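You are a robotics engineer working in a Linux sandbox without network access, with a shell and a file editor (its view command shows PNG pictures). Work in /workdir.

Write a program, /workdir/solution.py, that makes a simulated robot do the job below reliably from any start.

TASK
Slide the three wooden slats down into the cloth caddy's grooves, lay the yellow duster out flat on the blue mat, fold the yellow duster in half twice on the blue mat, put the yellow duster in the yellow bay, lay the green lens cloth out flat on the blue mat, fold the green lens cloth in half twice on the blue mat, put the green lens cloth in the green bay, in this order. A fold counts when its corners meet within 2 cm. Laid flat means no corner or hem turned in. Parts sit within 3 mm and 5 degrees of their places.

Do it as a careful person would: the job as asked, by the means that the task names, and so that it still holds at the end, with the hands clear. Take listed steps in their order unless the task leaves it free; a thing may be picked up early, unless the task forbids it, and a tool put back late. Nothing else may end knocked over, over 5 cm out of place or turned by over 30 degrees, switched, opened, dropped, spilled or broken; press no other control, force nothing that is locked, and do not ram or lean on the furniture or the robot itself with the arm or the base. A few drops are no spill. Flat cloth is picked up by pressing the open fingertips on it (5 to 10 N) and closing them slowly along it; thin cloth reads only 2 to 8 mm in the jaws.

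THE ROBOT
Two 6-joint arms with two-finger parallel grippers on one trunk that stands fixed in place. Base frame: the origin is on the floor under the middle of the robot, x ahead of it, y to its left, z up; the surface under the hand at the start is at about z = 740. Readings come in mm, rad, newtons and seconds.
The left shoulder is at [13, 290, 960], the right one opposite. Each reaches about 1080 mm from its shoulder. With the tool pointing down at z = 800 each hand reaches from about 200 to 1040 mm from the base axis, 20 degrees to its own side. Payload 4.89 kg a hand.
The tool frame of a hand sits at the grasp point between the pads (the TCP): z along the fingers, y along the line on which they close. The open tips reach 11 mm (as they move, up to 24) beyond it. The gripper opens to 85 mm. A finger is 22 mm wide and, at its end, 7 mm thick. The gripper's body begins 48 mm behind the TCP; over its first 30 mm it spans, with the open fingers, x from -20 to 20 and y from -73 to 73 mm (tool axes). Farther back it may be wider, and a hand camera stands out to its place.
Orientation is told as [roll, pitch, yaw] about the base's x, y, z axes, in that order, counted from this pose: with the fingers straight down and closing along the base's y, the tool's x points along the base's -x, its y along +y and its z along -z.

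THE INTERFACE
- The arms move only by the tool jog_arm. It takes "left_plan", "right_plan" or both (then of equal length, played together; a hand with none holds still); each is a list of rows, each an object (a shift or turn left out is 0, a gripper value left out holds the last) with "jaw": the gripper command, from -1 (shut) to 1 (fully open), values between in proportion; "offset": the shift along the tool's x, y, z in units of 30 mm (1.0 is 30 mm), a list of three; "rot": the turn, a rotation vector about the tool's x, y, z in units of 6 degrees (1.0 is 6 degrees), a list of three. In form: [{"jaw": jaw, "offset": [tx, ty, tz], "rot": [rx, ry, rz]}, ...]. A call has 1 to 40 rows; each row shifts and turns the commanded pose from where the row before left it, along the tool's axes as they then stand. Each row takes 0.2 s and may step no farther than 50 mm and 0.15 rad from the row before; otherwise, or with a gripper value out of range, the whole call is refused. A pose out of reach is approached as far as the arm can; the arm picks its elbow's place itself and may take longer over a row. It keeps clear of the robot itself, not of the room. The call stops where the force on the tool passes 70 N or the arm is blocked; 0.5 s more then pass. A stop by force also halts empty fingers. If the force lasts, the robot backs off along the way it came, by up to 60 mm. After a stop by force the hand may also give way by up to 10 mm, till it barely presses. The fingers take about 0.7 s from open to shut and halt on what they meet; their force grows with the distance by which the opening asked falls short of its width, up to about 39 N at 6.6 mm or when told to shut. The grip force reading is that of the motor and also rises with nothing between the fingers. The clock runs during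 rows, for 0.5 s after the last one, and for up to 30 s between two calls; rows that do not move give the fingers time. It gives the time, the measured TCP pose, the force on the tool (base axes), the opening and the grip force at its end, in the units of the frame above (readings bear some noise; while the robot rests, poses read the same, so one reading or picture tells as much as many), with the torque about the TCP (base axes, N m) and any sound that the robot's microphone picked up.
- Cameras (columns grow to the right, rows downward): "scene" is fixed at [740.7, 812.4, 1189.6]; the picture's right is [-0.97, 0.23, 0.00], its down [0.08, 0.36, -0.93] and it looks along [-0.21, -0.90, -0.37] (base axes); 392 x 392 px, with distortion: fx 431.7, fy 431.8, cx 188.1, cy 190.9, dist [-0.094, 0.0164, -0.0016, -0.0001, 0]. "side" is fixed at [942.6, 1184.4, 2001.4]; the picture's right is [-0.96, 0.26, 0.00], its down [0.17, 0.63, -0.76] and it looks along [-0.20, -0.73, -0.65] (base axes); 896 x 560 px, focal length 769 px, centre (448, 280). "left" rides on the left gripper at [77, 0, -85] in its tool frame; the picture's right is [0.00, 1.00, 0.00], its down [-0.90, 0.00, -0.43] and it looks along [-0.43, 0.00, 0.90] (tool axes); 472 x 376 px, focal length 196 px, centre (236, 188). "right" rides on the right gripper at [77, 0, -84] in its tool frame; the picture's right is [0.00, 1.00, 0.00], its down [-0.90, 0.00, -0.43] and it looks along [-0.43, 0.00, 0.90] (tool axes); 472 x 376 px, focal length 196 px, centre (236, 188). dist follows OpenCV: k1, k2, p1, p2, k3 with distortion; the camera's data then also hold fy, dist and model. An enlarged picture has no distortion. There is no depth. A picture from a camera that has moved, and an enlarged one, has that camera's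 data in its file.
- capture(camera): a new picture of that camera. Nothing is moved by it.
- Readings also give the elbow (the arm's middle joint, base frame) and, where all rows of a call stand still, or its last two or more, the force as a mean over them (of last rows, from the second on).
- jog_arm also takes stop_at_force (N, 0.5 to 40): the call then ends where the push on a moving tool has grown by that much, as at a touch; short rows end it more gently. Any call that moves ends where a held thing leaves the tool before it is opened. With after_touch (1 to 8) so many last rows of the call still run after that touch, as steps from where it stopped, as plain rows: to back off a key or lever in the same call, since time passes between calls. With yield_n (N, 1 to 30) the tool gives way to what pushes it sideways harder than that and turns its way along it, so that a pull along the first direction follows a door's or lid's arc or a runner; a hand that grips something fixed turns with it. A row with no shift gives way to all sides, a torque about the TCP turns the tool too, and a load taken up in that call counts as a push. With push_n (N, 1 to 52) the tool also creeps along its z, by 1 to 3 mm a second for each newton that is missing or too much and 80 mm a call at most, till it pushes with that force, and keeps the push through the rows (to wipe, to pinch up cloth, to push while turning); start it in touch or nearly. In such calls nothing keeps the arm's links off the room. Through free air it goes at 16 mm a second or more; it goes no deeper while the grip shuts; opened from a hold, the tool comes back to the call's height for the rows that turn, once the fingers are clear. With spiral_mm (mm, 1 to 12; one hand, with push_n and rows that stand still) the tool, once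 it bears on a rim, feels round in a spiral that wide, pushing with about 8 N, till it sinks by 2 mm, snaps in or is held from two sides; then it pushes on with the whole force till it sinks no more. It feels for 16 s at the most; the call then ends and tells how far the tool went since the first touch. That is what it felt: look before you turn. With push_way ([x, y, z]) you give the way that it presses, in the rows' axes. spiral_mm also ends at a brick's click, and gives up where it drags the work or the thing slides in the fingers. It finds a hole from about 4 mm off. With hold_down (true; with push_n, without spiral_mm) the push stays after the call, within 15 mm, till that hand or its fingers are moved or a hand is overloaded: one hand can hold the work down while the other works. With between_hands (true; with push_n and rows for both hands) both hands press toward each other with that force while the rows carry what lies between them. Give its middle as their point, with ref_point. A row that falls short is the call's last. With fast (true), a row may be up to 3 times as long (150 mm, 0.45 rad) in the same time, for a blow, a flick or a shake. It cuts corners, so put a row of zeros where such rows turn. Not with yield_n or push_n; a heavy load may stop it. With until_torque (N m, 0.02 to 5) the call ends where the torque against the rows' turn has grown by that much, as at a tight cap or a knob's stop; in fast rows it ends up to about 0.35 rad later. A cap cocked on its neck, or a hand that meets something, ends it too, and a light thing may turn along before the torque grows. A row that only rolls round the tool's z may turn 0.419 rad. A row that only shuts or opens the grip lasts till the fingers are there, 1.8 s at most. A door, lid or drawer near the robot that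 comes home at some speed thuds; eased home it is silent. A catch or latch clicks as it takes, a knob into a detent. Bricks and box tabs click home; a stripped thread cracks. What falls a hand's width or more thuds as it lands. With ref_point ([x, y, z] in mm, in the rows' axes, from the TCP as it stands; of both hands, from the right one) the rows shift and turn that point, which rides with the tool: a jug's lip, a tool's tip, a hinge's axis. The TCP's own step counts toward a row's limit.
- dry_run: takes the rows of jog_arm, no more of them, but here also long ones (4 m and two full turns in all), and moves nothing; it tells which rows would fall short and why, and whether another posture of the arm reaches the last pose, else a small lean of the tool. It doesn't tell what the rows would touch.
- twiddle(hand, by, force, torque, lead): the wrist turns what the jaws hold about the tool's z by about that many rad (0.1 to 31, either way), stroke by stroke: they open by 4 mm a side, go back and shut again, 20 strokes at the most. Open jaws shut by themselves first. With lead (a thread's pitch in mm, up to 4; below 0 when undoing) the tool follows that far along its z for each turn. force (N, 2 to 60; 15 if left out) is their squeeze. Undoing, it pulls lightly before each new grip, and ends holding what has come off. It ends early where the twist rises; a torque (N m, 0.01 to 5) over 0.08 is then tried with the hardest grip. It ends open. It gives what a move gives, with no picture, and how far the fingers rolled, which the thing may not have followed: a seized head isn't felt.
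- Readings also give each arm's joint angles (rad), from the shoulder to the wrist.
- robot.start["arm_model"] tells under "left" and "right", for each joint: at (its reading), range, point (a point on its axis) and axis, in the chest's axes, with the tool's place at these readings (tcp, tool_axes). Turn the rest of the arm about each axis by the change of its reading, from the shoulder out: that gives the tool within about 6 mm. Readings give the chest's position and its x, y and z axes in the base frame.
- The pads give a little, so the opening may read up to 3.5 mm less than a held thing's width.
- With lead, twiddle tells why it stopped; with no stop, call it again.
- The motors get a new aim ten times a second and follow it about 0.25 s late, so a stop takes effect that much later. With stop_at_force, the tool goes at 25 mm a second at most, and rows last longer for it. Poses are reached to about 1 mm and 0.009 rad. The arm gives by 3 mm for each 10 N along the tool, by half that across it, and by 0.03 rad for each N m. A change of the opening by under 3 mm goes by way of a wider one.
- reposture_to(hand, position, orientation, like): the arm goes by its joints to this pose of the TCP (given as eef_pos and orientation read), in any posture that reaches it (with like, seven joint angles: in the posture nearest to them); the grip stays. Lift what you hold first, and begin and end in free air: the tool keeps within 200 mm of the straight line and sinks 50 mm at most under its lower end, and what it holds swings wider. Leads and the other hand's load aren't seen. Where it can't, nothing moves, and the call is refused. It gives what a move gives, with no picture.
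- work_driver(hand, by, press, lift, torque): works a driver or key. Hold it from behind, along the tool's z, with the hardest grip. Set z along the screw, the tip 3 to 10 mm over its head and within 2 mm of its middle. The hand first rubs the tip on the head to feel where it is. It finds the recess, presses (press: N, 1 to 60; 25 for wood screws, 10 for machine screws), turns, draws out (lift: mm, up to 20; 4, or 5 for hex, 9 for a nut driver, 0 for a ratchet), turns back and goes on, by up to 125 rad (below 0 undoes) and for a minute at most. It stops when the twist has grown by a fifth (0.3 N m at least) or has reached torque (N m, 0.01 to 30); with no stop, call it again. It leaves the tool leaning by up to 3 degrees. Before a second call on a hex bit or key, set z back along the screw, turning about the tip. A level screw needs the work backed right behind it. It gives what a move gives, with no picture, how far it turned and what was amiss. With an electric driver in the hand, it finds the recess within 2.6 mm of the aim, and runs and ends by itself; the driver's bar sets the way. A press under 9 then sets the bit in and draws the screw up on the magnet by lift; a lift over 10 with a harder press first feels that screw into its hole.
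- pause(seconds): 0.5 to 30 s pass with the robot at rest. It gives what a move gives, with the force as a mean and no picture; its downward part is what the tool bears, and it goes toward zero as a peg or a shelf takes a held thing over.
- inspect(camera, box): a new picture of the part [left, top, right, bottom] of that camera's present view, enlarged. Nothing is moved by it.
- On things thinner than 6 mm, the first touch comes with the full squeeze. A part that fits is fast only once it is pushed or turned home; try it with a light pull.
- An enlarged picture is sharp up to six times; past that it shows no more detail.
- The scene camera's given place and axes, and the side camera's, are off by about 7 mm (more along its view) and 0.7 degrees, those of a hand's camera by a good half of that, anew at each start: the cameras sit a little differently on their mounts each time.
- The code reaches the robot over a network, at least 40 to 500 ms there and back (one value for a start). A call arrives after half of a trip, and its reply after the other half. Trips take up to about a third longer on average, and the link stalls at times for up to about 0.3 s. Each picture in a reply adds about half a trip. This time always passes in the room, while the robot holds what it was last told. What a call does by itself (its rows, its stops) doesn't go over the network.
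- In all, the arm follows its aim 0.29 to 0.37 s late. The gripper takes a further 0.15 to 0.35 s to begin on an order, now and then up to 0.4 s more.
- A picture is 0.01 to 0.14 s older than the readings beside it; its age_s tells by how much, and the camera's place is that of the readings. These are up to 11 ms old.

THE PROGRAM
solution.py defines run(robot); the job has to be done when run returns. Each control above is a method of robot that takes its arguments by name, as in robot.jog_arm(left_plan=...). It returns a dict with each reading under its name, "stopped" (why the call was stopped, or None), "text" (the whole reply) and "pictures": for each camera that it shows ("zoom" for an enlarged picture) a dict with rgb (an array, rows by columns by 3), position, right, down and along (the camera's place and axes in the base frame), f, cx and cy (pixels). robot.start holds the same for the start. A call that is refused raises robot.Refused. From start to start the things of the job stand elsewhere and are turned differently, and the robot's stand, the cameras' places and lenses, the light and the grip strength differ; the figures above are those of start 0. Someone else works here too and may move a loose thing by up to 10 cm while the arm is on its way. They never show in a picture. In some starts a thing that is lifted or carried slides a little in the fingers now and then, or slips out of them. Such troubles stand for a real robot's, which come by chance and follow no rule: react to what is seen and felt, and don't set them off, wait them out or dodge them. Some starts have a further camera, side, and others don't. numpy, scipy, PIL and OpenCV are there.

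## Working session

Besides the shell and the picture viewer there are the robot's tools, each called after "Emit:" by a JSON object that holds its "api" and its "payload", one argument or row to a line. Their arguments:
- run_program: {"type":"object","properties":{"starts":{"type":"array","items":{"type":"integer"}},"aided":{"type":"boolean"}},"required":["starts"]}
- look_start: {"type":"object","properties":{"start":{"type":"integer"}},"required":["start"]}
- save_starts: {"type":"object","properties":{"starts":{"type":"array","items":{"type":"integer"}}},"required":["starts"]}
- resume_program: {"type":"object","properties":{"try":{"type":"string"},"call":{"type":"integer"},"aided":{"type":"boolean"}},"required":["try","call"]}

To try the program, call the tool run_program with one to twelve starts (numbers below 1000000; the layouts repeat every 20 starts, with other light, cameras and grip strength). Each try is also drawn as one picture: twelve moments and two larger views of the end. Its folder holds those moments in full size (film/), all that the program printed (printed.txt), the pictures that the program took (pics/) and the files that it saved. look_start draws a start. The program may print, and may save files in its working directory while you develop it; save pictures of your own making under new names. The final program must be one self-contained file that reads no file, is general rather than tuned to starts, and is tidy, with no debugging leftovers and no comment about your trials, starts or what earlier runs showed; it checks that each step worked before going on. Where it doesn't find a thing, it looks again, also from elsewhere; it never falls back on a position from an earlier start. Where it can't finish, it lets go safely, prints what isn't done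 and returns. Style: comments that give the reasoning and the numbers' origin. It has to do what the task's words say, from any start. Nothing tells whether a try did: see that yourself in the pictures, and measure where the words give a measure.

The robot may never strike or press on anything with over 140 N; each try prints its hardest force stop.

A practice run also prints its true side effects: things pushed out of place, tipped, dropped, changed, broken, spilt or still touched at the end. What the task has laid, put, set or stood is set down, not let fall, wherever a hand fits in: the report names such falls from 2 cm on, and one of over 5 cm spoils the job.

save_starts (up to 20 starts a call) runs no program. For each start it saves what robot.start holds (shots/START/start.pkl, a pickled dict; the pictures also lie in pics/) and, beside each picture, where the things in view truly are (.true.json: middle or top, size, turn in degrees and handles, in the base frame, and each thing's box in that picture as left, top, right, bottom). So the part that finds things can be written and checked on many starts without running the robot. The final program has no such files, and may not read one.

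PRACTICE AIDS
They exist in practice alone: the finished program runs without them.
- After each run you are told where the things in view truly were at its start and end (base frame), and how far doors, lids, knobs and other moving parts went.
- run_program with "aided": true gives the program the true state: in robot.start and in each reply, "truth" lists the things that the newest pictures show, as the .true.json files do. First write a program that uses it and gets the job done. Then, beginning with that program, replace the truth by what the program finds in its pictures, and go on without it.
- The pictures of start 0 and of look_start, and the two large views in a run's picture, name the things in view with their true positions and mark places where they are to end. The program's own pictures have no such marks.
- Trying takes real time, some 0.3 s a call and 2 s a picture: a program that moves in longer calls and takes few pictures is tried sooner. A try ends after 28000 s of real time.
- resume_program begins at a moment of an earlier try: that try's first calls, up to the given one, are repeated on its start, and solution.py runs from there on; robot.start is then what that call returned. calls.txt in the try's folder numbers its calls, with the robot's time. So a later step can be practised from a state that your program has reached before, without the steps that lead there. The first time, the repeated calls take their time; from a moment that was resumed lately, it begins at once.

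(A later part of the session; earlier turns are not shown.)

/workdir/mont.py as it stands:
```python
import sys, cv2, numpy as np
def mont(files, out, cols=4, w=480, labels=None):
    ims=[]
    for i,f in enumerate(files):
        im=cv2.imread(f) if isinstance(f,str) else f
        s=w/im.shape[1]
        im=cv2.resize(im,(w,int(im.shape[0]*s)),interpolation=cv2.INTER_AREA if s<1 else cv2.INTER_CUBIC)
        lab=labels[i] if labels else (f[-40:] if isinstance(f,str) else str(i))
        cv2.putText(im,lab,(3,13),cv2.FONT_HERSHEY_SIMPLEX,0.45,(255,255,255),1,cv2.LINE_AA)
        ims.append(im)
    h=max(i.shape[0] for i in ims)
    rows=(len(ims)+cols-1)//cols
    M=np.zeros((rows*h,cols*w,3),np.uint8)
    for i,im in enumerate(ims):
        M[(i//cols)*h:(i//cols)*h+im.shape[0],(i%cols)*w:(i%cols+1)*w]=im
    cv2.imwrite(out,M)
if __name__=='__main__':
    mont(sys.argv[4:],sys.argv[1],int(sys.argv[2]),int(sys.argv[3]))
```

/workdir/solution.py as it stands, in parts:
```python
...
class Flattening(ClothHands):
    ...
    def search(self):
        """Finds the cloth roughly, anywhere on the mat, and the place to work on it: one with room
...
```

```bash
cd /workdir; cat src/j_cloth.py; ls runs | tail -20; ls runs/034*172*/ | head -80
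```

```text
# ---------------------------------------------------------------- laying a cloth out

CLOTH_SIDE = 273.0                  # both cloths, as measured on them
SIDE_INSET = HALF_FINGER + 2        # a finger's middle from a hem that it runs along
SHARP = 6.5                         # blur leaves a flat corner up to 5 mm short of where its hems meet
SKIM = 3.5                          # a fingertip this high over the cloth no longer drags it
MOST_LOOKS = 90                     # a cloth is given up after so many looks, each followed by a move


def slope(hold, end, ahead, drop, pitch=0.0):
    """Holds that lay down `drop` mm of hanging cloth behind the hands, which come to rest at `end`.
    The hem is already moving when it meets the mat, so that it trails; the way is longer than the
    cloth, so that the mat draws it out."""
    def above(back, height):
        return hold.but(middle=at(end - back * ahead, TABLE_Z + height))
    last = above(0, 6).but(pitch=pitch * float(np.sign(ahead @ way(hold.angle))))
    return [above(drop + 60, drop + 30), above(drop + 45, drop + 5), above(drop - 10, drop - 32), last]


def corner_nips(tip, along, inward):
    """At a corner, for holding the hem that leaves it `along`: closing along that hem, or square to it."""
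    deep = PINCH_GAP + HEM_STRIP
    return [Nip(tip + deep * along + SIDE_INSET * inward, along, inward), Nip(tip + SIDE_INSET * along + deep * inward, inward)]


def hem_nip(outline, index):
    middle, along, _ = outline.line(index, 1, -12, 12)
    return Nip(middle + (PINCH_GAP + HEM_STRIP) * left_of(along), left_of(along))


class Flattening(ClothHands):
    def __init__(self, site, colour):
        super().__init__(site)
        self.colour = colour
        self.looks = 0
        self.misses = []            # where pinches have failed since the cloth was last moved
        self.near = self.spot = self.free = None
        self.ahead = np.array([-1.0, 0.0])      # the way in which the cloth was last laid down

    def search(self):
        """Finds the cloth roughly, anywhere on the mat, and the place to work on it: one with room
        for it turned any way, as near as may be to where both hands reach best."""
        grid, site = WHOLE_TABLE, self.site
        points = grid.points(TABLE_Z)
        for height in (1120.0, 1200.0):
            mask = (grid.classes(site.survey(height), TABLE_Z + 8) == self.colour) & (site.mat.room(points) > -40)
            parts = grid.blobs(opened(mask & (site.caddy.distance(points) > 0), 5), 3000)
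            self.free = site.free_map(self.colour)
            score = np.minimum(self.free, 215) - 0.25 * np.linalg.norm(points[..., :2] - (570, 60), axis=-1)
            self.spot = grid.xy(np.unravel_index(np.argmax(score), grid.shape))
            note("spot", self.spot, grid.value(self.free, self.spot))  #dev
            if parts:
                self.near = grid.box(parts[0])[0]
                return
        raise Trouble("it isn't in sight on the mat")

    def look(self):
        self.looks += 1
        if self.looks > MOST_LOOKS:
            raise Trouble("it doesn't get any better")
        for height in (420, 420, 500, 420, 500):
            if self.near is None:
                self.search()
            view = self.arms.look_at(at(self.near, TABLE_Z), height)
            outline = find_outline(view, self.colour, self.near, self.site.mat, self.site.caddy)
            self.near = None if outline is None else outline.middle
            if outline is not None and outline.whole:
                keep(outline, colour=self.colour)  #dev
                return outline, Quad(outline)
        raise Trouble("it isn't wholly in sight")

    def reach(self, outline, nips, hold, path=()):
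        """Brings the hands over the nips. Tells whether the cloth is still where it was seen:
        if it has been moved, the mat shows through inside its outline."""
        keep(outline, [p for n in nips.values() for p in n.fingertips()])  #dev
        try:
            self.hover(nips, hold, path)
        except Trouble:
            self.misses += [nip.xy for nip in nips.values()]
            return False
        points = outline.grid.points(CLOTH_Z)[::3, ::3]
        inside = outline.depth[::3, ::3] > 7
        bare = np.zeros(inside.shape, bool)
        for hand in nips:
            view = self.arms.look(hand, fingers=True)
            rgb, seen = view.sample(view.project(points))
            bare |= inside & seen & (colour_classes(rgb) == MAT) & (rgb.max(axis=-1) > 55)
        note("bare", opened(bare, 2).sum() * 9) if opened(bare, 2).any() else None  #dev
        return opened(bare, 2).sum() * (3 * outline.grid.cell) ** 2 < 400

    def take(self, outline, nips, hold, path):
        """Pinches the cloth up. After a miss it is left smooth."""
        if not self.reach(outline, nips, hold, path):
            return False
        if self.pinch():
            self.misses = []
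            return True
        self.misses += [nip.xy for h, nip in nips.items() if self.arms.opening(h) <= WELL_HELD]
        self.smooth_out()
        return False

    def risk(self, outline, nip):
        """A fingertip that lands on a fold creases it for good, or keeps the other tip off the cloth."""
        inner, outer = nip.fingertips()
        off_cloth = outline.grid.value(outline.depth, inner) < 6
        rough = max(outline.unevenness(inner, 13), outline.unevenness((inner + outer) / 2, 13))
        return 16 * min(rough, 8) + 200 * off_cloth + 70 * sum(norm(nip.xy - miss) < 15 for miss in self.misses)

    def choices(self, outline, most_hands):
        """Where to take the cloth next, the most promising first, with the length that will hang.
        Under a held stretch of hem the cloth hangs flat, so a corner and the farthest bit of hem
        that can be followed from it bring out the whole edge below that corner. The scores only
        rank: a whole hem, a part of one, a single corner, any point of the rim."""
        found, side = [], CLOTH_SIDE

        def offer(score, nips, drop):
            if len(nips) <= most_hands and (len(nips) == 1 or norm(nips[0].xy - nips[1].xy) > 55):
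                found.append((score - sum(self.risk(outline, nip) for nip in nips), nips, drop))

        def nips_at(corner, sense):
            return enumerate(corner_nips(corner.tip, corner.edges[sense], corner.edges[-sense]))

        for corner, sense in itertools.product(outline.corners, (1, -1)):
            run = outline.smooth_run(corner, sense, side + 20)
            for style, first in nips_at(corner, sense):
                for second in outline.corners:
                    # Two corners less than a side apart along the rim may be the ends of one hem.
                    length = STEP * ((second.index - corner.index) % len(outline.rim))
                    if sense == 1 and 0.55 * side < length < side + 15:
                        score = 400 if length > 0.85 * side and run > length - 20 else 310
                        for other_style, nip in nips_at(second, -1):
                            offer(score - 70 * (corner.doubt + second.doubt) - 25 * (style + other_style), [first, nip], side - 25)
                for length in np.arange(min(run, side) - 16, 75, -15):
                    nip = hem_nip(outline, corner.index + sense * int(length / STEP))
                    offer(40 + min(length, 140) + 0.1 * length - 70 * corner.doubt, [first, nip], math.hypot(side, side - length) - 30)
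                offer(-10 - 70 * corner.doubt, [first], 1.41 * side - 35)
        # Hung up by any other point, the cloth ends in a corner.
        for index in range(0, len(outline.rim), 12):
            nip = hem_nip(outline, index)
            offer(-150 + 0.3 * norm(nip.xy - outline.middle), [nip], 1.2 * side)
        found.sort(key=lambda choice: -choice[0])
        return [(nips, drop) for _, nips, drop in found]

    def has_room(self, hold, half_width):
        """The hem below this hold finds free mat."""
        ends = hold.middle[:2] + np.outer((-1, 0, 1), left_of(way(hold.angle)) * half_width)
        free = WHOLE_TABLE.value(self.free, ends)
        return self.site.caddy.distance(ends).min() > 10 and free.min() > -50 and free[1] > -30

    def lay_path(self, nips, hold, drop, face_down):
        """Up till the cloth hangs free, round to the work place and down. Returns the holds and the way."""
        two = len(nips) == 2
        # Each hand turns so that its bit of edge runs toward the other hand.
        square = hold.but(twist={h: t - wrap(heading(nips[h].inward) - hold.angle, math.pi) for h, t in hold.twist.items()},
                          lean=hold.lean if two else dict.fromkeys(nips, 0.0))
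        forward = np.sign(sum(nip.inward for nip in nips.values()) @ way(hold.angle)) * (1 if face_down else -1)
        angles = (0.0, 0.35, -0.35, 0.7, -0.7) if two else hold.angle + np.radians([0, 45, -45, 90, -90, 135, -135, 180])
        for lean, angle in itertools.product((0.0, 0.15, 0.3), angles):
            ahead = forward * way(angle)
            down = slope(square.but(angle=angle, pitch=-lean * math.cos(angle)), self.spot + ahead * (drop / 2 - 10), ahead, drop)
            up = hold.but(middle=at(hold.middle[:2] + 0.3 * (down[0].middle - hold.middle)[:2] * two, down[0].middle[2]))
            if self.has_room(down[1], CLOTH_SIDE / 2 if two else 60) and self.possible(between([hold, up] + down, 2)):
                return [up] + down, ahead
        return None

    def hang_and_lay(self, outline, choices, face_down=False):
        """Lays the cloth down anew by the first of these grips that the arms allow, or else by the
        best that they allow at all. Tells whether it was laid as asked."""
        plans = ((nips, hold, self.lay_path(nips, hold, drop, face_down)) for wanted, drop in choices[:40]
                 for nips, hold in itertools.islice(self.holds_for(wanted), 5))
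        plan = next((plan for plan in plans if plan[2] is not None), None)
        if plan is None:
            note("NO PLAN")  #dev
            if any(len(nips) == 2 for nips, _ in choices[:40]):
                self.hang_and_lay(outline, self.choices(outline, 1))
                return False
            raise Trouble("it lies out of reach")
        nips, hold, (path, ahead) = plan
        note("lay", face_down, hold.angle, hold.twist, hold.lean, path[2].angle, path[2].pitch)  #dev
        if not self.take(outline, nips, hold, path):
            return False
        self.go(path[:2], speed=200)
        if len(nips) == 2 and self.holding() and not face_down:
            self.stretch(CLOTH_SIDE + 10)
            path = [step.but(span=self.hold.span) for step in path]
        self.go(path[2:], speed=130)
        self.near, self.ahead, held = self.spot, ahead, self.holding()
        note("LOST") if not held else None  #dev
        if face_down or not held:
            self.let_go()
        else:
            self.smooth_out(spread=10 * (len(nips) == 2))
        return held

    def turn_over(self, outline, quad, worst_leads):
        """Cloth keeps a crease, and a hem that is creased downward goes under again whenever it is laid
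        the same way up. Laid face down it opens. As a rule the worst hem trails, to be taken next."""
        faults = quad.hem_gaps + quad.corner_gaps + np.roll(quad.corner_gaps, -1)
        faults += [3 * max(outline.unevenness(quad.hem_middle(k) + 25 * quad.inward[k], 25), 1) for k in range(4)]
        choices = [([Nip(tip + 35 * along + 60 * quad.inward[k], quad.inward[k]) for tip, along in quad.ends(k)], CLOTH_SIDE - 60)
                   for k in (np.argsort(-faults) + (0 if worst_leads else 2)) % 4]
        return self.hang_and_lay(outline, choices, face_down=True)

    def lay_by_last_hem(self, outline, quad):
        """Takes the hem that trailed. A corner that stands up is met from inside, which tips it outward."""
        k = quad.hem_toward(-self.ahead)
        gaps = quad.corner_gaps[[k, (k + 1) % 4]]
        if abs(quad.sides[k] - CLOTH_SIDE) > 15 or gaps.max() > 45:
            return self.hang_and_lay(outline, self.choices(outline, 2))
        ends = [corner_nips(tip, along, quad.inward[k]) for tip, along in quad.ends(k)]
        for nips, gap, (_, along) in zip(ends, gaps, quad.ends(k)):
            for nip in nips:
                nip.swoop = unit(along + quad.inward[k]) * HOVER * (gap > SHARP)
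        return self.hang_and_lay(outline, [(list(pair), CLOTH_SIDE - 25) for pair in zip(*ends)])

    def draw_taut(self, outline, quad, k):
        """A fingertip on each corner of hem k draws a wrinkle or a dent out of it. False if out of reach."""
        nips = [Nip(tip + 22 * along + 14 * quad.inward[k], quad.inward[k], gap=0.0) for tip, along in quad.ends(k)]
        nips, hold = next(self.holds_for(nips), (None, None))
        note("draw taut", k)  #dev
        if hold is not None and self.reach(outline, nips, hold):
            self.press(SMOOTH_N)
            self.draw_apart(max(CLOTH_SIDE - quad.sides[k], 0) + 12)
            self.withdraw()
        return hold is not None

    def tip_out(self, outline, quad, k):
        """A creased corner stands up or leans inward, its tip at most twice as far in as its crease.
        Fingertips that pass just over the cloth push it over, then press the crease out."""
        arms, inward, crease = self.arms, unit(quad.middle - quad.corners[k]), quad.corner_gaps[k]
        stroke = crease + 33
        nip = Nip(quad.corners[k] + (crease - 5 + stroke) * inward, inward, gap=12.0)
        end = Nip(nip.xy - stroke * inward, inward, gap=12.0)
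        nips, hold = next(((n, h) for n, h in self.holds_for([nip])
                           if self.possible([h.but(middle=at(end.xy, TABLE_Z))], 2 * end.gap)), (None, None))
        note("tip out", k, round(crease), round(outline.unevenness(quad.corners[k] + (crease + 8) * inward, 12), 1), hold and hold.lean)  #dev
        if hold is None or not self.reach(outline, nips, hold):
            return
        hand, = nips
        self.press(2)
        skim = arms.aim[hand].raised(SKIM)
        arms.move({hand: skim}, speed=20, still=1)
        arms.move({hand: skim.moved(at(-stroke * inward, 0))}, speed=40, still=1)
        shot(arms, hand, "skim", (156, 170, 316, 290))  #dev
        arms.play({hand: [arms.aim[hand]] * 5}, push_n=PINCH_N)
        self.withdraw()

    def lay_flat(self):
        """Works on the cloth till it shows four full sides and four sharp corners. Returns that look."""
        face_down, pulls, tipped, stalls, best, corner_turns = False, 0, [], 0, 0.0, 0
        for look in itertools.count():
            outline, quad = self.look()
            share = outline.area / CLOTH_SIDE ** 2
            slack = np.maximum(CLOTH_SIDE - 3 - quad.sides, quad.hem_gaps)
            note("outline", "down" if face_down else "up", round(share, 3), quad.sides, quad.corner_gaps, quad.hem_gaps, round(quad.excess), round(quad.skew))  #dev
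            spread = share > 0.87 or share > 0.72 and quad.skew < 14 and quad.excess < 15
            square = share > 0.9 and quad.sides.min() > CLOTH_SIDE - 24 and quad.skew < 8 and quad.excess < 8
            # A tip that merely curls up is a few mm shorter still; it passes if nothing gets it down.
            sharp = quad.corner_gaps.max() < SHARP + np.interp(look, (8, 20), (1.5, 5.0))
            if square and sharp and slack.max() < 7 and self.site.mat.room(quad.corners).min() > 0:
                note("FLAT")  #dev
                return outline, quad
            if square and sharp and slack.max() >= 7 and pulls < 2 and self.draw_taut(outline, quad, int(np.argmax(slack))):
                pulls += 1
                continue
            last = quad.hem_toward(-self.ahead)
            in_play = (last, (last + 1) % 4) if face_down else range(4) if square else ()
            blunt = [k for k in in_play if SHARP + 1.5 < quad.corner_gaps[k] < 36
                     and all(norm(quad.corners[k] - done) > 60 for done in tipped)]
            if blunt:
                tipped.append(quad.corners[blunt[0]])
                self.tip_out(outline, quad, blunt[0])
                continue
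            pulls, tipped = 0, []
            stalls, best = (0, share) if share > best + 0.03 else (stalls + 1, best)
            if face_down:
                face_down = False
                self.lay_by_last_hem(outline, quad)
            elif spread and (share > 0.85 or stalls) and not self.misses:
                # A crumpled corner stays so as long as it is the one that gets pinched.
                only_corners = square and quad.hem_gaps.max() < 12
                corner_turns += only_corners
                face_down = self.turn_over(outline, quad, only_corners and corner_turns % 2 == 0)
                stalls, best = 0, 0.0
            elif stalls > (2 if share < 0.65 else 4):
                # A fold that both hands keep taking along comes undone when it hangs from one point.
                self.hang_and_lay(outline, self.choices(outline, 1))
                stalls, best = 0, 0.0
            else:
                self.hang_and_lay(outline, self.choices(outline, 2))
031_start166
031_start167
031_start168
031_start169
031_start170
031_start171
032_start0
033_start1
034_start172
034_start173
034_start174
034_start175
034_start176
034_start177
034_start178
034_start179
034_start180
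034_start181
034_start182
034_start183
calls.txt
film
film.png
log.txt
o01.png
o02.png
o03.png
o04_skim.png
o05.png
o06.png
o07.png
o08_v.png
o09.png
o10.png
o11.png
o12.png
o13_v.png
o14.png
o15.png
o16.png
o17.png
o18.png
o19.png
o20.png
o21.png
o22_skim.png
o23.png
o24.png
o25_skim.png
o26.png
o27_skim.png
o28.png
o29.png
o30_v.png
o31.png
o32.png
o33.png
o34_skim.png
o35.png
o36.png
o37_skim.png
o38.png
o39.png
o40.png
o41_v.png
o42.png
o43.png
o44.png
pics
printed.txt
solution.py
```

```bash
cd /workdir; ls runs/034*/o*_bay.png runs/034*/o*_laid.png runs/034*/o*_carry.png runs/034*/o*_grip.png; grep -h "IN BAY" runs/034*/log.txt; cat f2s.py; cat f2.py
```

```text
runs/034_start173/o51_grip.png
runs/034_start173/o52_carry.png
runs/034_start173/o53_laid.png
runs/034_start173/o54_bay.png
runs/034_start174/o14_grip.png
runs/034_start174/o15_carry.png
runs/034_start174/o16_laid.png
runs/034_start174/o17_bay.png
runs/034_start177/o13_grip.png
runs/034_start177/o14_carry.png
runs/034_start177/o15_laid.png
runs/034_start177/o16_bay.png
runs/034_start177/o27_grip.png
runs/034_start177/o28_carry.png
runs/034_start177/o29_laid.png
runs/034_start177/o30_bay.png
runs/034_start180/o33_grip.png
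runs/034_start180/o34_carry.png
runs/034_start180/o35_laid.png
runs/034_start180/o36_bay.png
#t=1264 IN BAY 8 1.01 282 [120. 159. 147. 129.] [ 2.  2. 23.  3.] [ 5. 17. 16.  3.] 13 TRUE d[125 127 136 138 179 192] z[ 7 24 10  5] top 36.0
#t=489 IN BAY -16 0.95 0 [137. 138. 138. 119.] [3. 8. 6. 2.] [2. 5. 2. 2.] 9 TRUE d[127 127 133 140 183 189] z[10  5 17  7] top 30.0
#t=442 IN BAY -6 1.0 56 [132. 137. 140. 133.] [4. 1. 6. 6.] [1. 2. 3. 3.] 3 TRUE d[133 136 138 139 193 193] z[5 5 8 7] top 29.0
#t=754 IN BAY -10 1.06 2 [134. 136. 157. 137.] [ 1.  2.  4. 16.] [ 2.  3. 11.  8.] 7 TRUE d[134 136 139 139 193 194] z[25 12  6  6] top 25.0
#t=1024 IN BAY -4 0.99 7 [133. 140. 137. 133.] [2. 6. 2. 4.] [3. 2. 2. 1.] 3 TRUE d[126 134 136 146 190 192] z[ 5 11  5 19] top 30.0
import sys,glob,re
for b in sys.argv[1:]:
  for d in sorted(glob.glob('runs/%s*'%b)):
    L=[l.strip() for l in open(d+'/log.txt') if l.startswith('#')]
    for i,l in enumerate(L):
        if re.search(r' fold (\(|True)',l):
            prev=[x for x in L[:i] if 'folded 1' in x][-1]
            nx=L[i+1:i+7]; pin=[x for x in nx if 'pinched' in x]; f=[x for x in nx if 'folded' in x]; ly=[x for x in nx if 'lying' in x]
            if pin and f: print(d[5:],re.search(r'fold (\(.*?\)|True \d+)',l).group(1),re.search(r'\[.*?\]',prev).group(0),pin[0].split('pinched')[1].replace("'",''),ly and ly[0].split('lying')[1],'F'+f[0].split()[2],re.search(r'\[.*?\]',f[0]).group(0),f[0].split()[-1])
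import sys,glob,re,cv2,numpy as np
from mont import mont
ims=[];labs=[]
for d in sorted(glob.glob('runs/%s*'%sys.argv[1])):
    L=[l for l in open(d+'/log.txt') if l.startswith('#')]
    for i,l in enumerate(L):
        if 'folded 2' in l and ' pic ' in L[i-1]:
            p=int(L[i-1].split()[2]); im=cv2.imread(d+'/o%02d.png'%p)[80:320,80:320]
            pin=[x for x in L[:i] if 'pinched' in x][-1]
            ims.append(im); labs.append('%s/%d m%s %s'%(d[-3:],p,l.split()[-1],pin.split('] [')[-1][:-2]))
print(len(ims))
mont(ims,'v/m.png',8,210,labs)
```

```bash
cd /workdir; python3 mont.py v/m.png 4 380 runs/034_start173/o5{1_grip,2_carry,3_laid,4_bay}.png runs/034_start174/o1{4_grip,5_carry,6_laid,7_bay}.png runs/034_start177/o1{3_grip,4_carry,5_laid,6_bay}.png runs/034_start177/o{27_grip,28_carry,29_laid,30_bay}.png runs/034_start180/o3{3_grip,4_carry,5_laid,6_bay}.png
```

```text
(no output)
```

View /workdir/v/m.png

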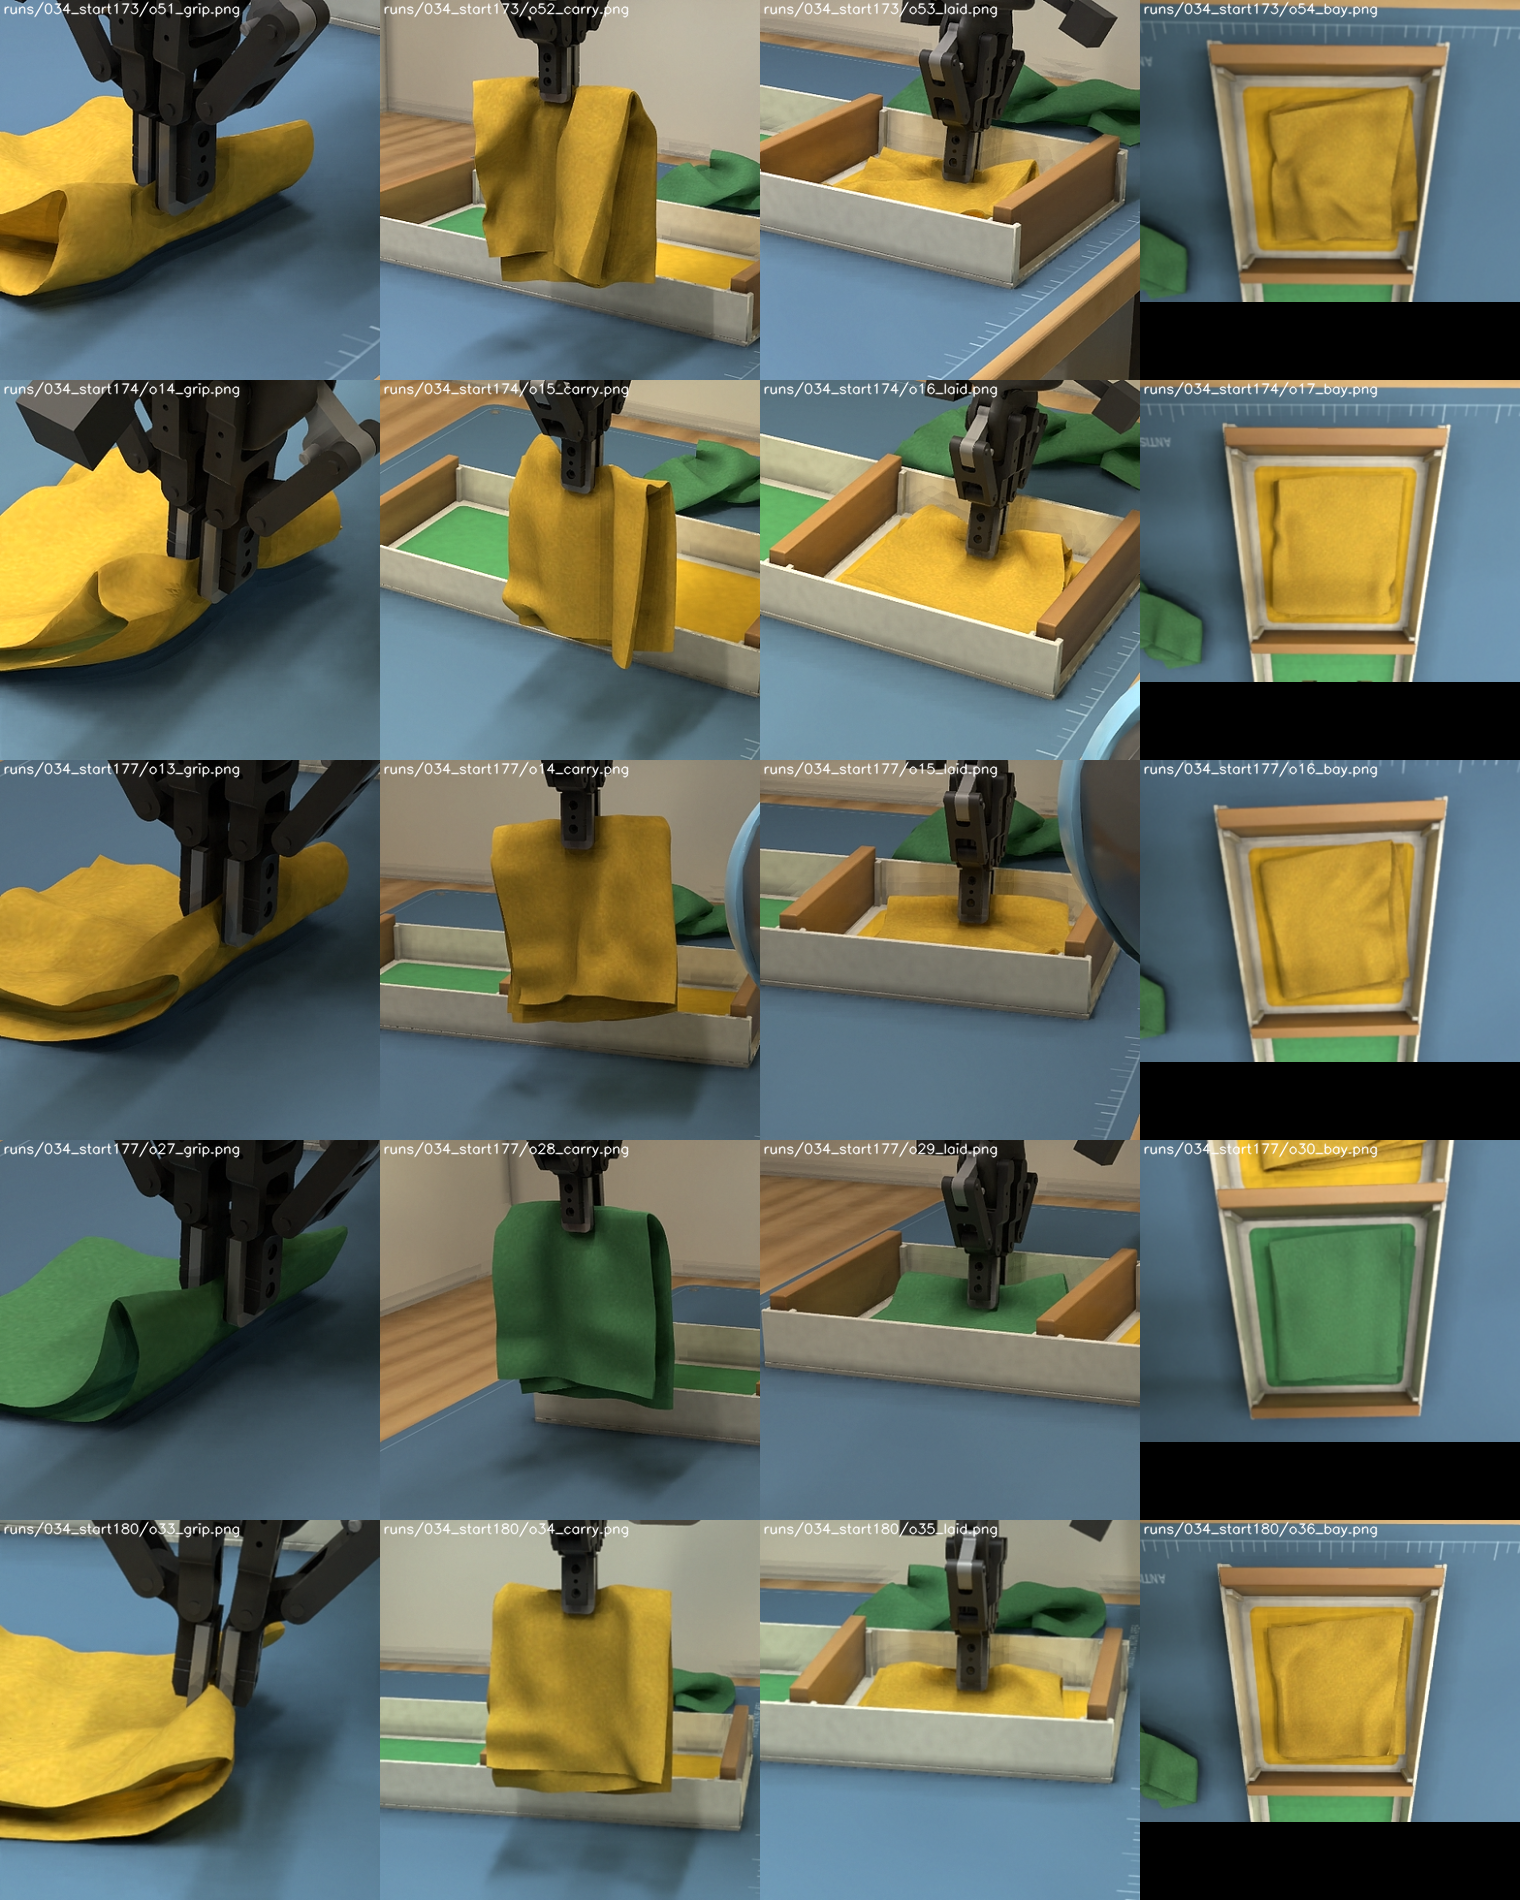

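```bash
cd /workdir; grep -n "LEDGE" src_v*/*.py | head; for b in 029 030 031; do python3 f2s.py $b; done; cat src/exp19.py; cat mont.py
```

```text
src_v4/k_fold.py:9:LEDGE = 9.0
src_v4/k_fold.py:82:            hold = hold.but(middle=hold.middle - at(lower * LEDGE / 2, 0))
029_start120 (14.0, 0.3) [136.4 273.5 139.1 274.8]  [right, left] [7.6, 3.9] [4.8, 3.4]  0.0 F2 [139.4 140.  138.  139.9] 9
029_start123 (14.0, 0.3) [132.3 278.7 137.7 273.3]  [right, left] [2.7, 8.0] [2.4, 3.2]  0.07 F2 [134.7 202.  162.2 137.7] 141
029_start125 (14.0, 0.3) [135.4 276.4 135.4 277.7]  [right, left] [3.5, 3.4] [3.3, 3.4]  0.0 F2 [137.7 142.8 140.4 137.3] 15
029_start131 (14.0, 0.3) [134.9 272.1 137.6 276.1]  [right, left] [4.2, 4.2] [4.4, 3.6]  0.0 F2 [137.7 140.7 137.7 139.3] 9
029_start138 (14.0, 0.3) [136.1 275.8 136.1 277.2]  [right, left] [4.0, 4.1] [4.0, 4.1]  0.0 F2 [139.6 137.1 138.2 137.1] 6
030_start140 (14.0, 0.3) [136.5 275.9 136.5 275.9]  [right, left] [4.2, 5.2] [4.2, 4.7]  0.0 F2 [137.1 135.5 138.4 138.2] 5
030_start141 (14.0, 0.3) [137.7 277.4 137.7 273.2]  [right, left] [4.7, 3.3] [4.3, 3.3]  0.0 F2 [139.9 140.3 139.9 141.7] 12
030_start141 (14.0, 0.3) [137.6 277.  134.8 275.7]  [right, left] [2.5, 3.2] [2.5, 3.2]  0.0 F1 [133.9 253.8 144.6 278.7] 17
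030_start141 (14.0, 0.3) [135.9 274.7 135.9 276. ]  [right, left] [5.1, 5.7] [4.7, 5.7]  0.0 F2 [140.3 136.9 138.9 138.3] 8
030_start142 (14.0, 0.3) [132.1 274.9 137.6 274.9]  [right, left] [4.7, 4.2] [4.5, 4.2]  0.0 F2 [138.  138.3 138.  139.7] 7
030_start142 (14.0, 0.3) [135.3 277.1 138.1 274.3]  [right, left] [2.3, 4.0] [2.3, 3.6]  0.0 F1 [147.1 248.1 132.9 275.1] 21
030_start142 (14.0, 0.3) [136.8 281.  131.1 274.2]  [right, left] [6.3, 4.2] [3.6, 4.2]  0.0 F2 [140.2 136.4 140.2 137.8] 8
030_start142 (14.0, 0.3) [131.7 277.6 140.  272.2]  [right, left] [4.5, 4.8] [4.0, 4.3]  0.0 F2 [135.9 139.6 137.3 139.6] 6
030_start143 (14.0, 0.3) [135.1 273.9 135.1 273.9]  [right, left] [4.4, 3.6] [4.4, 3.6]  0.0 F2 [136.3 138.  137.7 138.1] 4
030_start143 (14.0, 0.3) [135.1 277.1 135.1 274.4]  [right, left] [5.4, 2.9] [2.2, 2.9]  0.0 F1 [140.2 247.  134.  271.8] 7
030_start145 (14.0, 0.3) [136.7 274.7 136.7 276.1]  [right, left] [4.2, 3.6] [3.4, 3.6]  0.0 F2 [136.6 140.7 138.  139.3] 9
030_start145 (14.0, 0.3) [137.7 272.6 135.  276.7]  [right, left] [3.2, 4.1] [2.8, 4.1]  0.0 F1 [139.2 251.2 135.8 241.4] 5
030_start145 (14.0, 0.3) [135.  277.3 135.  277.3]  [right, left] [2.5, 4.1] [2.7, 4.1]  0.0 F1 [135.8 244.8 136.  254.4] 1
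030_start145 (14.0, 0.3) [137.6 274.8 129.3 278.7]  [right, left] [2.9, 1.6] [2.5, 1.6]  0.02 F1 [145.1 287.  131.9 244.7] 22
030_start146 (14.0, 0.3) [137.1 275.2 137.1 275.2]  [right, left] [2.6, 3.5] [2.6, 3.5]  0.0 F1 [135.7 227.9 138.  258.8] 3
030_start146 (14.0, 0.3) [137.2 273.6 137.2 277.7]  [right, left] [4.5, 4.2] [4.5, 4.2]  0.0 F2 [138.5 138.9 139.9 136.1] 8
030_start147 (14.0, 0.3) [136.9 276.2 136.9 274.8]  [right, left] [5.1, 4.2] [5.1, 3.9]  0.0 F2 [139.4 139.7 136.6 141.1] 11
030_start147 (14.0, 0.3) [137.4 278.5 137.4 275.7]  [right, left] [5.1, 4.1] [4.8, 4.1]  0.0 F2 [138.7 140.1 137.3 140. ] 8
030_start148 (14.0, 0.3) [138.7 276.6 138.7 275.3]  [right, left] [5.3, 3.3] [2.6, 3.3]  0.0 F1 [136.2 227.6 139.5 252.4] 6
030_start148 (14.0, 0.3) [131.8 276.  137.3 275.8]  [right, left] [4.7, 3.9] [4.7, 3.9]  0.0 F2 [140.4 139.5 139.  138.1] 10
030_start149 (14.0, 0.3) [139.1 280.4 136.3 274.9]  [right, left] [2.9, 4.5] [2.6, 4.5]  0.0 F1 [133.4 268.  157.7 239.3] 42
030_start149 (14.0, 0.3) [139.3 275.8 136.5 277.2]  [right, left] [2.3, 3.6] [2.3, 2.9]  0.0 F1 [137.4 242.7 137.3 276.6] 4
030_start152 (14.0, 0.3) [137.7 277.8 134.9 276.4]  [right, left] [4.1, 3.1] [2.3, 3.1]  0.0 F1 [141.1 257.5 132.8 274. ] 9
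030_start152 (14.0, 0.3) [135.2 276.7 137.9 276.7]  [right, left] [2.3, 5.5] [2.3, 4.7]  0.0 F1 [136.8 250.7 134.  264.3] 5
030_start152 (14.0, 0.3) [137.9 278.5 129.6 274.7]  [right, left] [5.2, 4.2] [2.3, 4.2]  0.0 F1 [137.  239.9 142.  280. ] 13
031_start160 (14, 0.3, 38, 5, 40) [137.2 272.9 137.2 275.6]  [right, left] [4.3, 3.7] [4.3, 3.7]  0.0 4.3 F1 [133.8 218.6 144.1 253.7] 15
031_start160 (9, 0.3, 46, 10, -40) [129.8 271.1 138.1 273.9]  [right, left] [4.3, 3.2] [3.9, 3.2]  0.0 3.9 F1 [137.7 233.4 136.3 260.7] 2
031_start160 (14, 0.3, 56, 10, 20) [146.  277.2 137.8 273.1]  [right, left] [3.7, 8.7] [3.7, 8.3]  0.0 3.7 F1 [143.4 203.9 169.7 277.7] 67
031_start160 (14, 0.3, 38, 20, -20) [135.7 276.9 138.4 275.5]  [right, left] [2.0, 3.1] [1.7, 3.0]  0.0 1.7 F1 [153.2 228.3 134.9 270.8] 33
031_start161 (14, 0.3, 56, 10, -40) [135.4 275.1 138.2 275. ]  [right, left] [6.1, 4.4] [6.1, 4.4]  0.0 5.1 F1 [131.5 254.9 136.5 250.9] 10
031_start162 (14, 0.3, 56, 10, 40) [137.3 274.1 137.3 274.1]  [right, left] [10.3, 7.3] [10.3, 7.3]  0.0 10.3 F1 [137.6 245.4 137.3 255.1] 2
031_start162 (14, 0.3, 38, 20, -40) [131.1 283.6 142.3 271.2]  [right, left] [3.3, 3.8] [2.6, 3.8]  0.0 2.6 F1 [129.5 282.8 143.3 267.8] 17
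031_start162 (24, 'doze', 38, 10, 0) [134.6 271.5 134.6 271.5]  [right, left] [2.0, 7.5] [2.0, 4.7]  0.09 2.0 F2 [132.2 133.4 134.9 136.1] 11
031_start163 (14, 0.3, 38, 20, 40) [135.1 272.7 132.4 278. ]  [right, left] [3.7, 1.6] [2.9, 1.6]  0.0 2.9 F1 [135.6 272.4 136.4 244.2] 2
031_start163 (20, 0.3, 56, 20, -40) [141.4 286.8 132.9 260.8]  [right, left] [3.4, 3.5] [3.4, 3.5]  0.0 3.4 F1 [117.7 271.3 153.9 256.6] 38
031_start163 (7, None, 46, 10, 20) [137.2 270.7 134.9 257.3]  [right, left] [2.8, 6.5] [2.8, 6.5]  0.0 2.8 F1 [132.5 250.  138.  240.2] 8
031_start163 (14, 0.3, 38, 5, -20) [144.  289.8 130.  273.5]  [right, left] [3.6, 4.5] [3.6, 1.9]  0.0 3.6 F1 [135.3 261.7 135.6 260.3] 2
031_start163 (9, 0.3, 46, 10, 55) [151.7 289.8 128.8 278.1]  [right, left] [3.0, 3.3] [3.0, 3.3]  0.0 3.0 F1 [158.4 266.6 122.  259.6] 44
031_start164 (20, 0.3, 56, 20, 40) [137.1 278.8 137.1 276.1]  [right, left] [4.2, 5.3] [4.2, 5.3]  0.0 4.2 F1 [138.2 259.6 133.2 254.4] 7
031_start164 (7, None, 46, 10, -40) [135.3 283.8 135.4 277.1]  [right, left] [4.3, 4.9] [3.0, 4.4]  0.0 3.0 F1 [147.9 247.2 133.  270.7] 23
031_start165 (7, None, 46, 10, 40) [136.8 278.1 136.8 274. ]  [right, left] [4.2, 4.5] [4.2, 4.5]  0.0 4.2 F1 [136.  222.8 134.  237.6] 5
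031_start165 (14, 0.3, 38, 5, -40) [134.7 281.3 137.2 270.5]  [right, left] [4.8, 4.8] [4.9, 4.5]  0.0 4.9 F1 [136.8 243.5 136.5 257.2] 1
031_start165 (20, 0.3, 56, 20, 0) [137.4 279.5 131.8 278.1]  [right, left] [3.8, 3.8] [3.8, 3.8]  0.0 3.8 F2 [140.8 151.  135.4 140.2] 30
031_start166 (14, 0.3, 38, 5, 40) [136.6 274.1 136.6 274.1]  [right, left] [3.8, 5.4] [3.8, 5.4]  0.0 3.8 F1 [134.2 224.2 142.4 250.7] 12
031_start166 (9, 0.3, 46, 10, -40) [130.  275.6 138.3 274.4]  [right, left] [1.8, 2.6] [1.8, 2.6]  0.0 1.8 F1 [132.  248.3 142.9 274.5] 13
031_start166 (14, 0.3, 56, 10, 20) [131.6 278.7 137.1 272. ]  [right, left] [7.9, 8.0] [6.4, 8.0]  0.0 6.4 F1 [148.5 214.8 125.6 251.2] 24
031_start167 (9, 0.3, 46, 10, 40) [137.1 278.8 137.  274.7]  [right, left] [9.0, 3.7] [9.0, 3.7]  0.0 9.0 F1 [133.4 224.1 140.6 254.4] 8
031_start167 (14, 0.3, 56, 10, -40) [133.  275.8 138.4 273.2]  [right, left] [3.7, 8.9] [2.7, 8.8]  0.0 2.7 F1 [134.7 258.7 137.3 262.8] 4
031_start167 (14, 0.3, 38, 20, 20) [134.7 258.7 137.3 262.8]  [right, left] [5.1, 2.8] [4.6, 2.8]  0.0 4.6 F1 [134.1 242.1 139.6 257.3] 6
031_start167 (20, 0.3, 56, 20, -20) [137.2 272.1 137.2 272.1]  [right, left] [3.7, 3.7] [3.7, 3.5]  0.0 3.7 F1 [133.7 261.4 138.9 262.5] 6
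031_start167 (7, None, 46, 10, 55) [133.1 266.7 135.8 266.5]  [right, left] [3.8, 3.5] [3.8, 3.5]  0.0 3.8 F1 [134.2 225.6 139.3 215.8] 6
031_start167 (14, 0.3, 38, 5, -55) [137.9 269.9 135.2 275.3]  [right, left] [1.3, 3.3] [1.3, 3.3]  0.0 1.3 F1 [139.1 286.3 135.7 257.4] 14
031_start167 (9, 0.3, 46, 10, 0) [169.1 295.4 145.8 279.2]  [right, left] [1.9, 2.7] [1.9, 2.7]  0.0 1.9 F1 [175.7 248.7 145.4 271.8] 78
031_start168 (14, 0.3, 56, 10, 40) [136.5 272.9 136.5 275.6]  [right, left] [10.3, 7.8] [10.3, 7.7]  0.09 10.3 F1 [132.5 248.3 137.5 248.7] 8
031_start168 (14, 0.3, 38, 20, -40) [133.2 281.6 136.1 276.2]  [right, left] [4.1, 2.4] [3.1, 1.9]  0.0 3.1 F1 [134.2 268.2 136.9 273.6] 5
031_start168 (20, 0.3, 56, 20, 20) [134.2 268.2 136.9 273.6]  [right, left] [4.5, 2.8] [3.9, 2.8]  0.0 3.9 F1 [135.1 249.8 135.2 253.9] 3
031_start168 (7, None, 46, 10, -20) [149.5 282.1 130.  273.4]  [right, left] [3.9, 3.7] [2.0, 2.9]  0.0 2.0 F1 [149.7 219.4 133.1 267.2] 26
031_start169 (14, 0.3, 38, 20, 40) [136.3 272.8 136.3 274.2]  [right, left] [4.8, 3.2] [3.3, 3.2]  0.0 3.3 F1 [138.3 261.9 135.6 272.9] 4
031_start169 (20, 0.3, 56, 20, -40) [138.3 261.9 135.6 272.9]  [right, left] [5.7, 3.6] [5.7, 3.6]  0.13 5.7 F1 [132.4 246.  137.2 244.8] 8
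031_start169 (7, None, 46, 10, 20) [145.2 274.7 148.  276.2]  [right, left] [2.5, 3.0] [2.5, 3.0]  0.0 2.5 F1 [152.6 242.7 145.  232. ] 32
031_start169 (14, 0.3, 38, 5, -20) [145.7 277.8 151.2 274.8]  [right, left] [3.6, 5.3] [3.1, 2.3]  0.0 3.1 F1 [157.8 206.  151.4 264. ] 43
031_start170 (20, 0.3, 56, 20, 40) [136.3 276.3 139.  277.6]  [right, left] [4.2, 6.4] [4.9, 6.7]  0.0 4.9 F1 [136.  263.  136.1 261.6] 1
031_start170 (7, None, 46, 10, -40) [136.  263.  136.1 261.6]  [right, left] [4.8, 10.9] [4.2, 10.9]  0.0 4.2 F1 [139.3 249.1 137.6 217.6] 6
031_start170 (14, 0.3, 38, 5, 20) [133.4 284.5 136.3 277.7]  [right, left] [3.4, 2.0] [3.4, 2.0]  0.0 3.4 F1 [145.5 275.5 129.1 239.1] 18
031_start170 (9, 0.3, 46, 10, -20) [138.7 279.4 133.3 276.9]  [right, left] [4.1, 8.4] [4.1, 6.5]  0.0 4.1 F1 [146.4 272.2 133.  262.4] 20
031_start171 (7, None, 46, 10, 40) [136.5 274.1 136.5 278.2]  [right, left] [3.9, 3.4] [2.5, 3.4]  0.0 2.5 F1 [138.6 267.5 144.1 265.3] 15
031_start171 (14, 0.3, 38, 5, -40) [137.2 276.2 137.2 276.2]  [right, left] [4.0, 5.2] [3.5, 5.2]  0.0 3.5 F1 [145.  272.1 136.4 225.5] 17
031_start171 (9, 0.3, 46, 10, 20) [137.6 277.6 132.1 276.2]  [right, left] [9.4, 4.3] [8.6, 4.3]  0.0 8.6 F1 [135.8 242.2 135.8 239.5] 1
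VARIANTS = [(14, 0.3, 56, 10), (14, 0.3, 38, 20), (20, 0.3, 56, 20), (7, None, 46, 10), (14, 0.3, 38, 5), (9, 0.3, 46, 10)]
def run(robot):
    n = start_number()
    CAP[0] = 860
    SKIM[0] = (1.8, 3.5)[n % 2]
    arms = Arms(robot); site = Site(arms); site.locate()
    SlatWork(site).run()
    w = ClothWork(site, YELLOW)
    trial = 0
    while True:
        o, q = w.lay_flat()
        if not w.fold(o, q): continue
        o, q = w.look()
        while True:
            good = is_folded(q, 1)
            for _ in range(2):
                if not good and w.rehang(o, q):
                    o, q = w.look(); good = is_folded(q, 1)
            if not good and not (abs(q.sides.min() - 136) < 14 and q.sides.max() > 255 and q.skew < 7 and o.area > 0.45 * 273 ** 2):
                w.open_out(o, q); break
            last = arms.reading['time_s'] > 770
            v = VARIANTS[(n + trial) % 6] + ((0, 40, -40, 20, -20, 55, -55)[(trial + 1) % 7],)
            if last: v = ((24, "doze", 38, 10, 0), (20, 0.3, 56, 20, 0))[n % 2]
            ABORT[0] = not last
            note('TRIAL', v, good); trial += 1
            laid = w.fold(o, q, v)
            o, q = w.look()
            if last:
                is_folded(q, 2) if laid else None
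                return
run = guarded(run)
import sys, cv2, numpy as np
def mont(files, out, cols=4, w=480, labels=None):
    ims=[]
    for i,f in enumerate(files):
        im=cv2.imread(f) if isinstance(f,str) else f
        s=w/im.shape[1]
        im=cv2.resize(im,(w,int(im.shape[0]*s)),interpolation=cv2.INTER_AREA if s<1 else cv2.INTER_CUBIC)
        lab=labels[i] if labels else (f[-40:] if isinstance(f,str) else str(i))
        cv2.putText(im,lab,(3,13),cv2.FONT_HERSHEY_SIMPLEX,0.45,(255,255,255),1,cv2.LINE_AA)
        ims.append(im)
    h=max(i.shape[0] for i in ims)
    rows=(len(ims)+cols-1)//cols
    M=np.zeros((rows*h,cols*w,3),np.uint8)
    for i,im in enumerate(ims):
        M[(i//cols)*h:(i//cols)*h+im.shape[0],(i%cols)*w:(i%cols+1)*w]=im
    cv2.imwrite(out,M)
if __name__=='__main__':
    mont(sys.argv[4:],sys.argv[1],int(sys.argv[2]),int(sys.argv[3]))
```

```bash
cd /workdir; grep -c LEDGE runs/029_start120/solution.py runs/030_start140/solution.py runs/031_start160/solution.py; sed -n 70,95p src_v4/k_fold.py; cat > t19.py <<'E'
import sys,glob,re,cv2,numpy as np
from mont import mont
ims=[];labs=[]
for b in sys.argv[1:]:
  for d in sorted(glob.glob('runs/%s*'%b)):
    L=[l.strip() for l in open(d+'/log.txt') if l.startswith('#')]
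    for i,l in enumerate(L):
        if re.search(r' fold (\(|True)',l):
            p=int([x for x in L[:i] if ' pic ' in x][-1].split()[2])
            nx=L[i+1:i+7]; pin=[x for x in nx if 'pinched' in x]; f=[x for x in nx if 'folded' in x]
            if not(pin and f): continue
            im=cv2.imread(d+'/o%02d.png'%p)[40:360,40:360]
            g=cv2.cvtColor(im,cv2.COLOR_BGR2GRAY).astype(float)
            hp=g/cv2.GaussianBlur(g,(0,0),6)
            im=np.clip(im*(hp[...,None]**3),0,255).astype(np.uint8)
            ok='folded 2' in f[0] and int(f[0].split()[-1])<18
            ims.append((not ok,im,'%s/%d %s %s'%(d[-3:],p,'OK' if ok else 'no',pin[0].split('] [')[-1][:-1])))
ims.sort(key=lambda x:x[0])
mont([x[1] for x in ims],'v/m.png',6,320,[x[2] for x in ims])
E
python3 t19.py 029 030
```

```text
runs/029_start120/solution.py:2
runs/030_start140/solution.py:0
runs/031_start160/solution.py:0
        return abs(wrap(self.hold.twist[hand])) > math.pi / 2 or share < 0.6

    def fold(self, outline, quad, open_end=None):
        """Pinches the cloth along the line of the fold and lifts it: the halves hang down face to face with
        their corners together, and are laid down as one. No hem is gripped, so none gets turned in.
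        Tells whether it was laid down; the half that leads ends underneath."""
        plan = next(self.fold_plans(outline, quad, open_end), None)
        if plan is None:
            note("NO FOLD PLAN")  #dev
            return False
        nips, hold, path, ahead, lower = plan
        if not open_end:
            hold = hold.but(middle=hold.middle - at(lower * LEDGE / 2, 0))
        note("fold", open_end, hold.angle, hold.twist, hold.lean, path[-1].angle, ahead)  #dev
        if not self.take(outline, nips, hold, path):
            return False
        if open_end and not self.lower_layer_came(max(nips, key=lambda h: nips[h].inward @ self.ahead), open_end[0]):
            self.smooth_out()
            return False
        self.go(path[:2], speed=110)
        self.go(path[2:], speed=100)
        note("LOST") if not self.holding() else None  #dev
        self.near, self.ahead = self.spot, ahead
        self.arms.jaws(dict.fromkeys(nips, 14.0))
        self.go([self.hold.at_height(20), self.hold.at_height(60).but(pitch=0.0)], speed=70)
        return True
```

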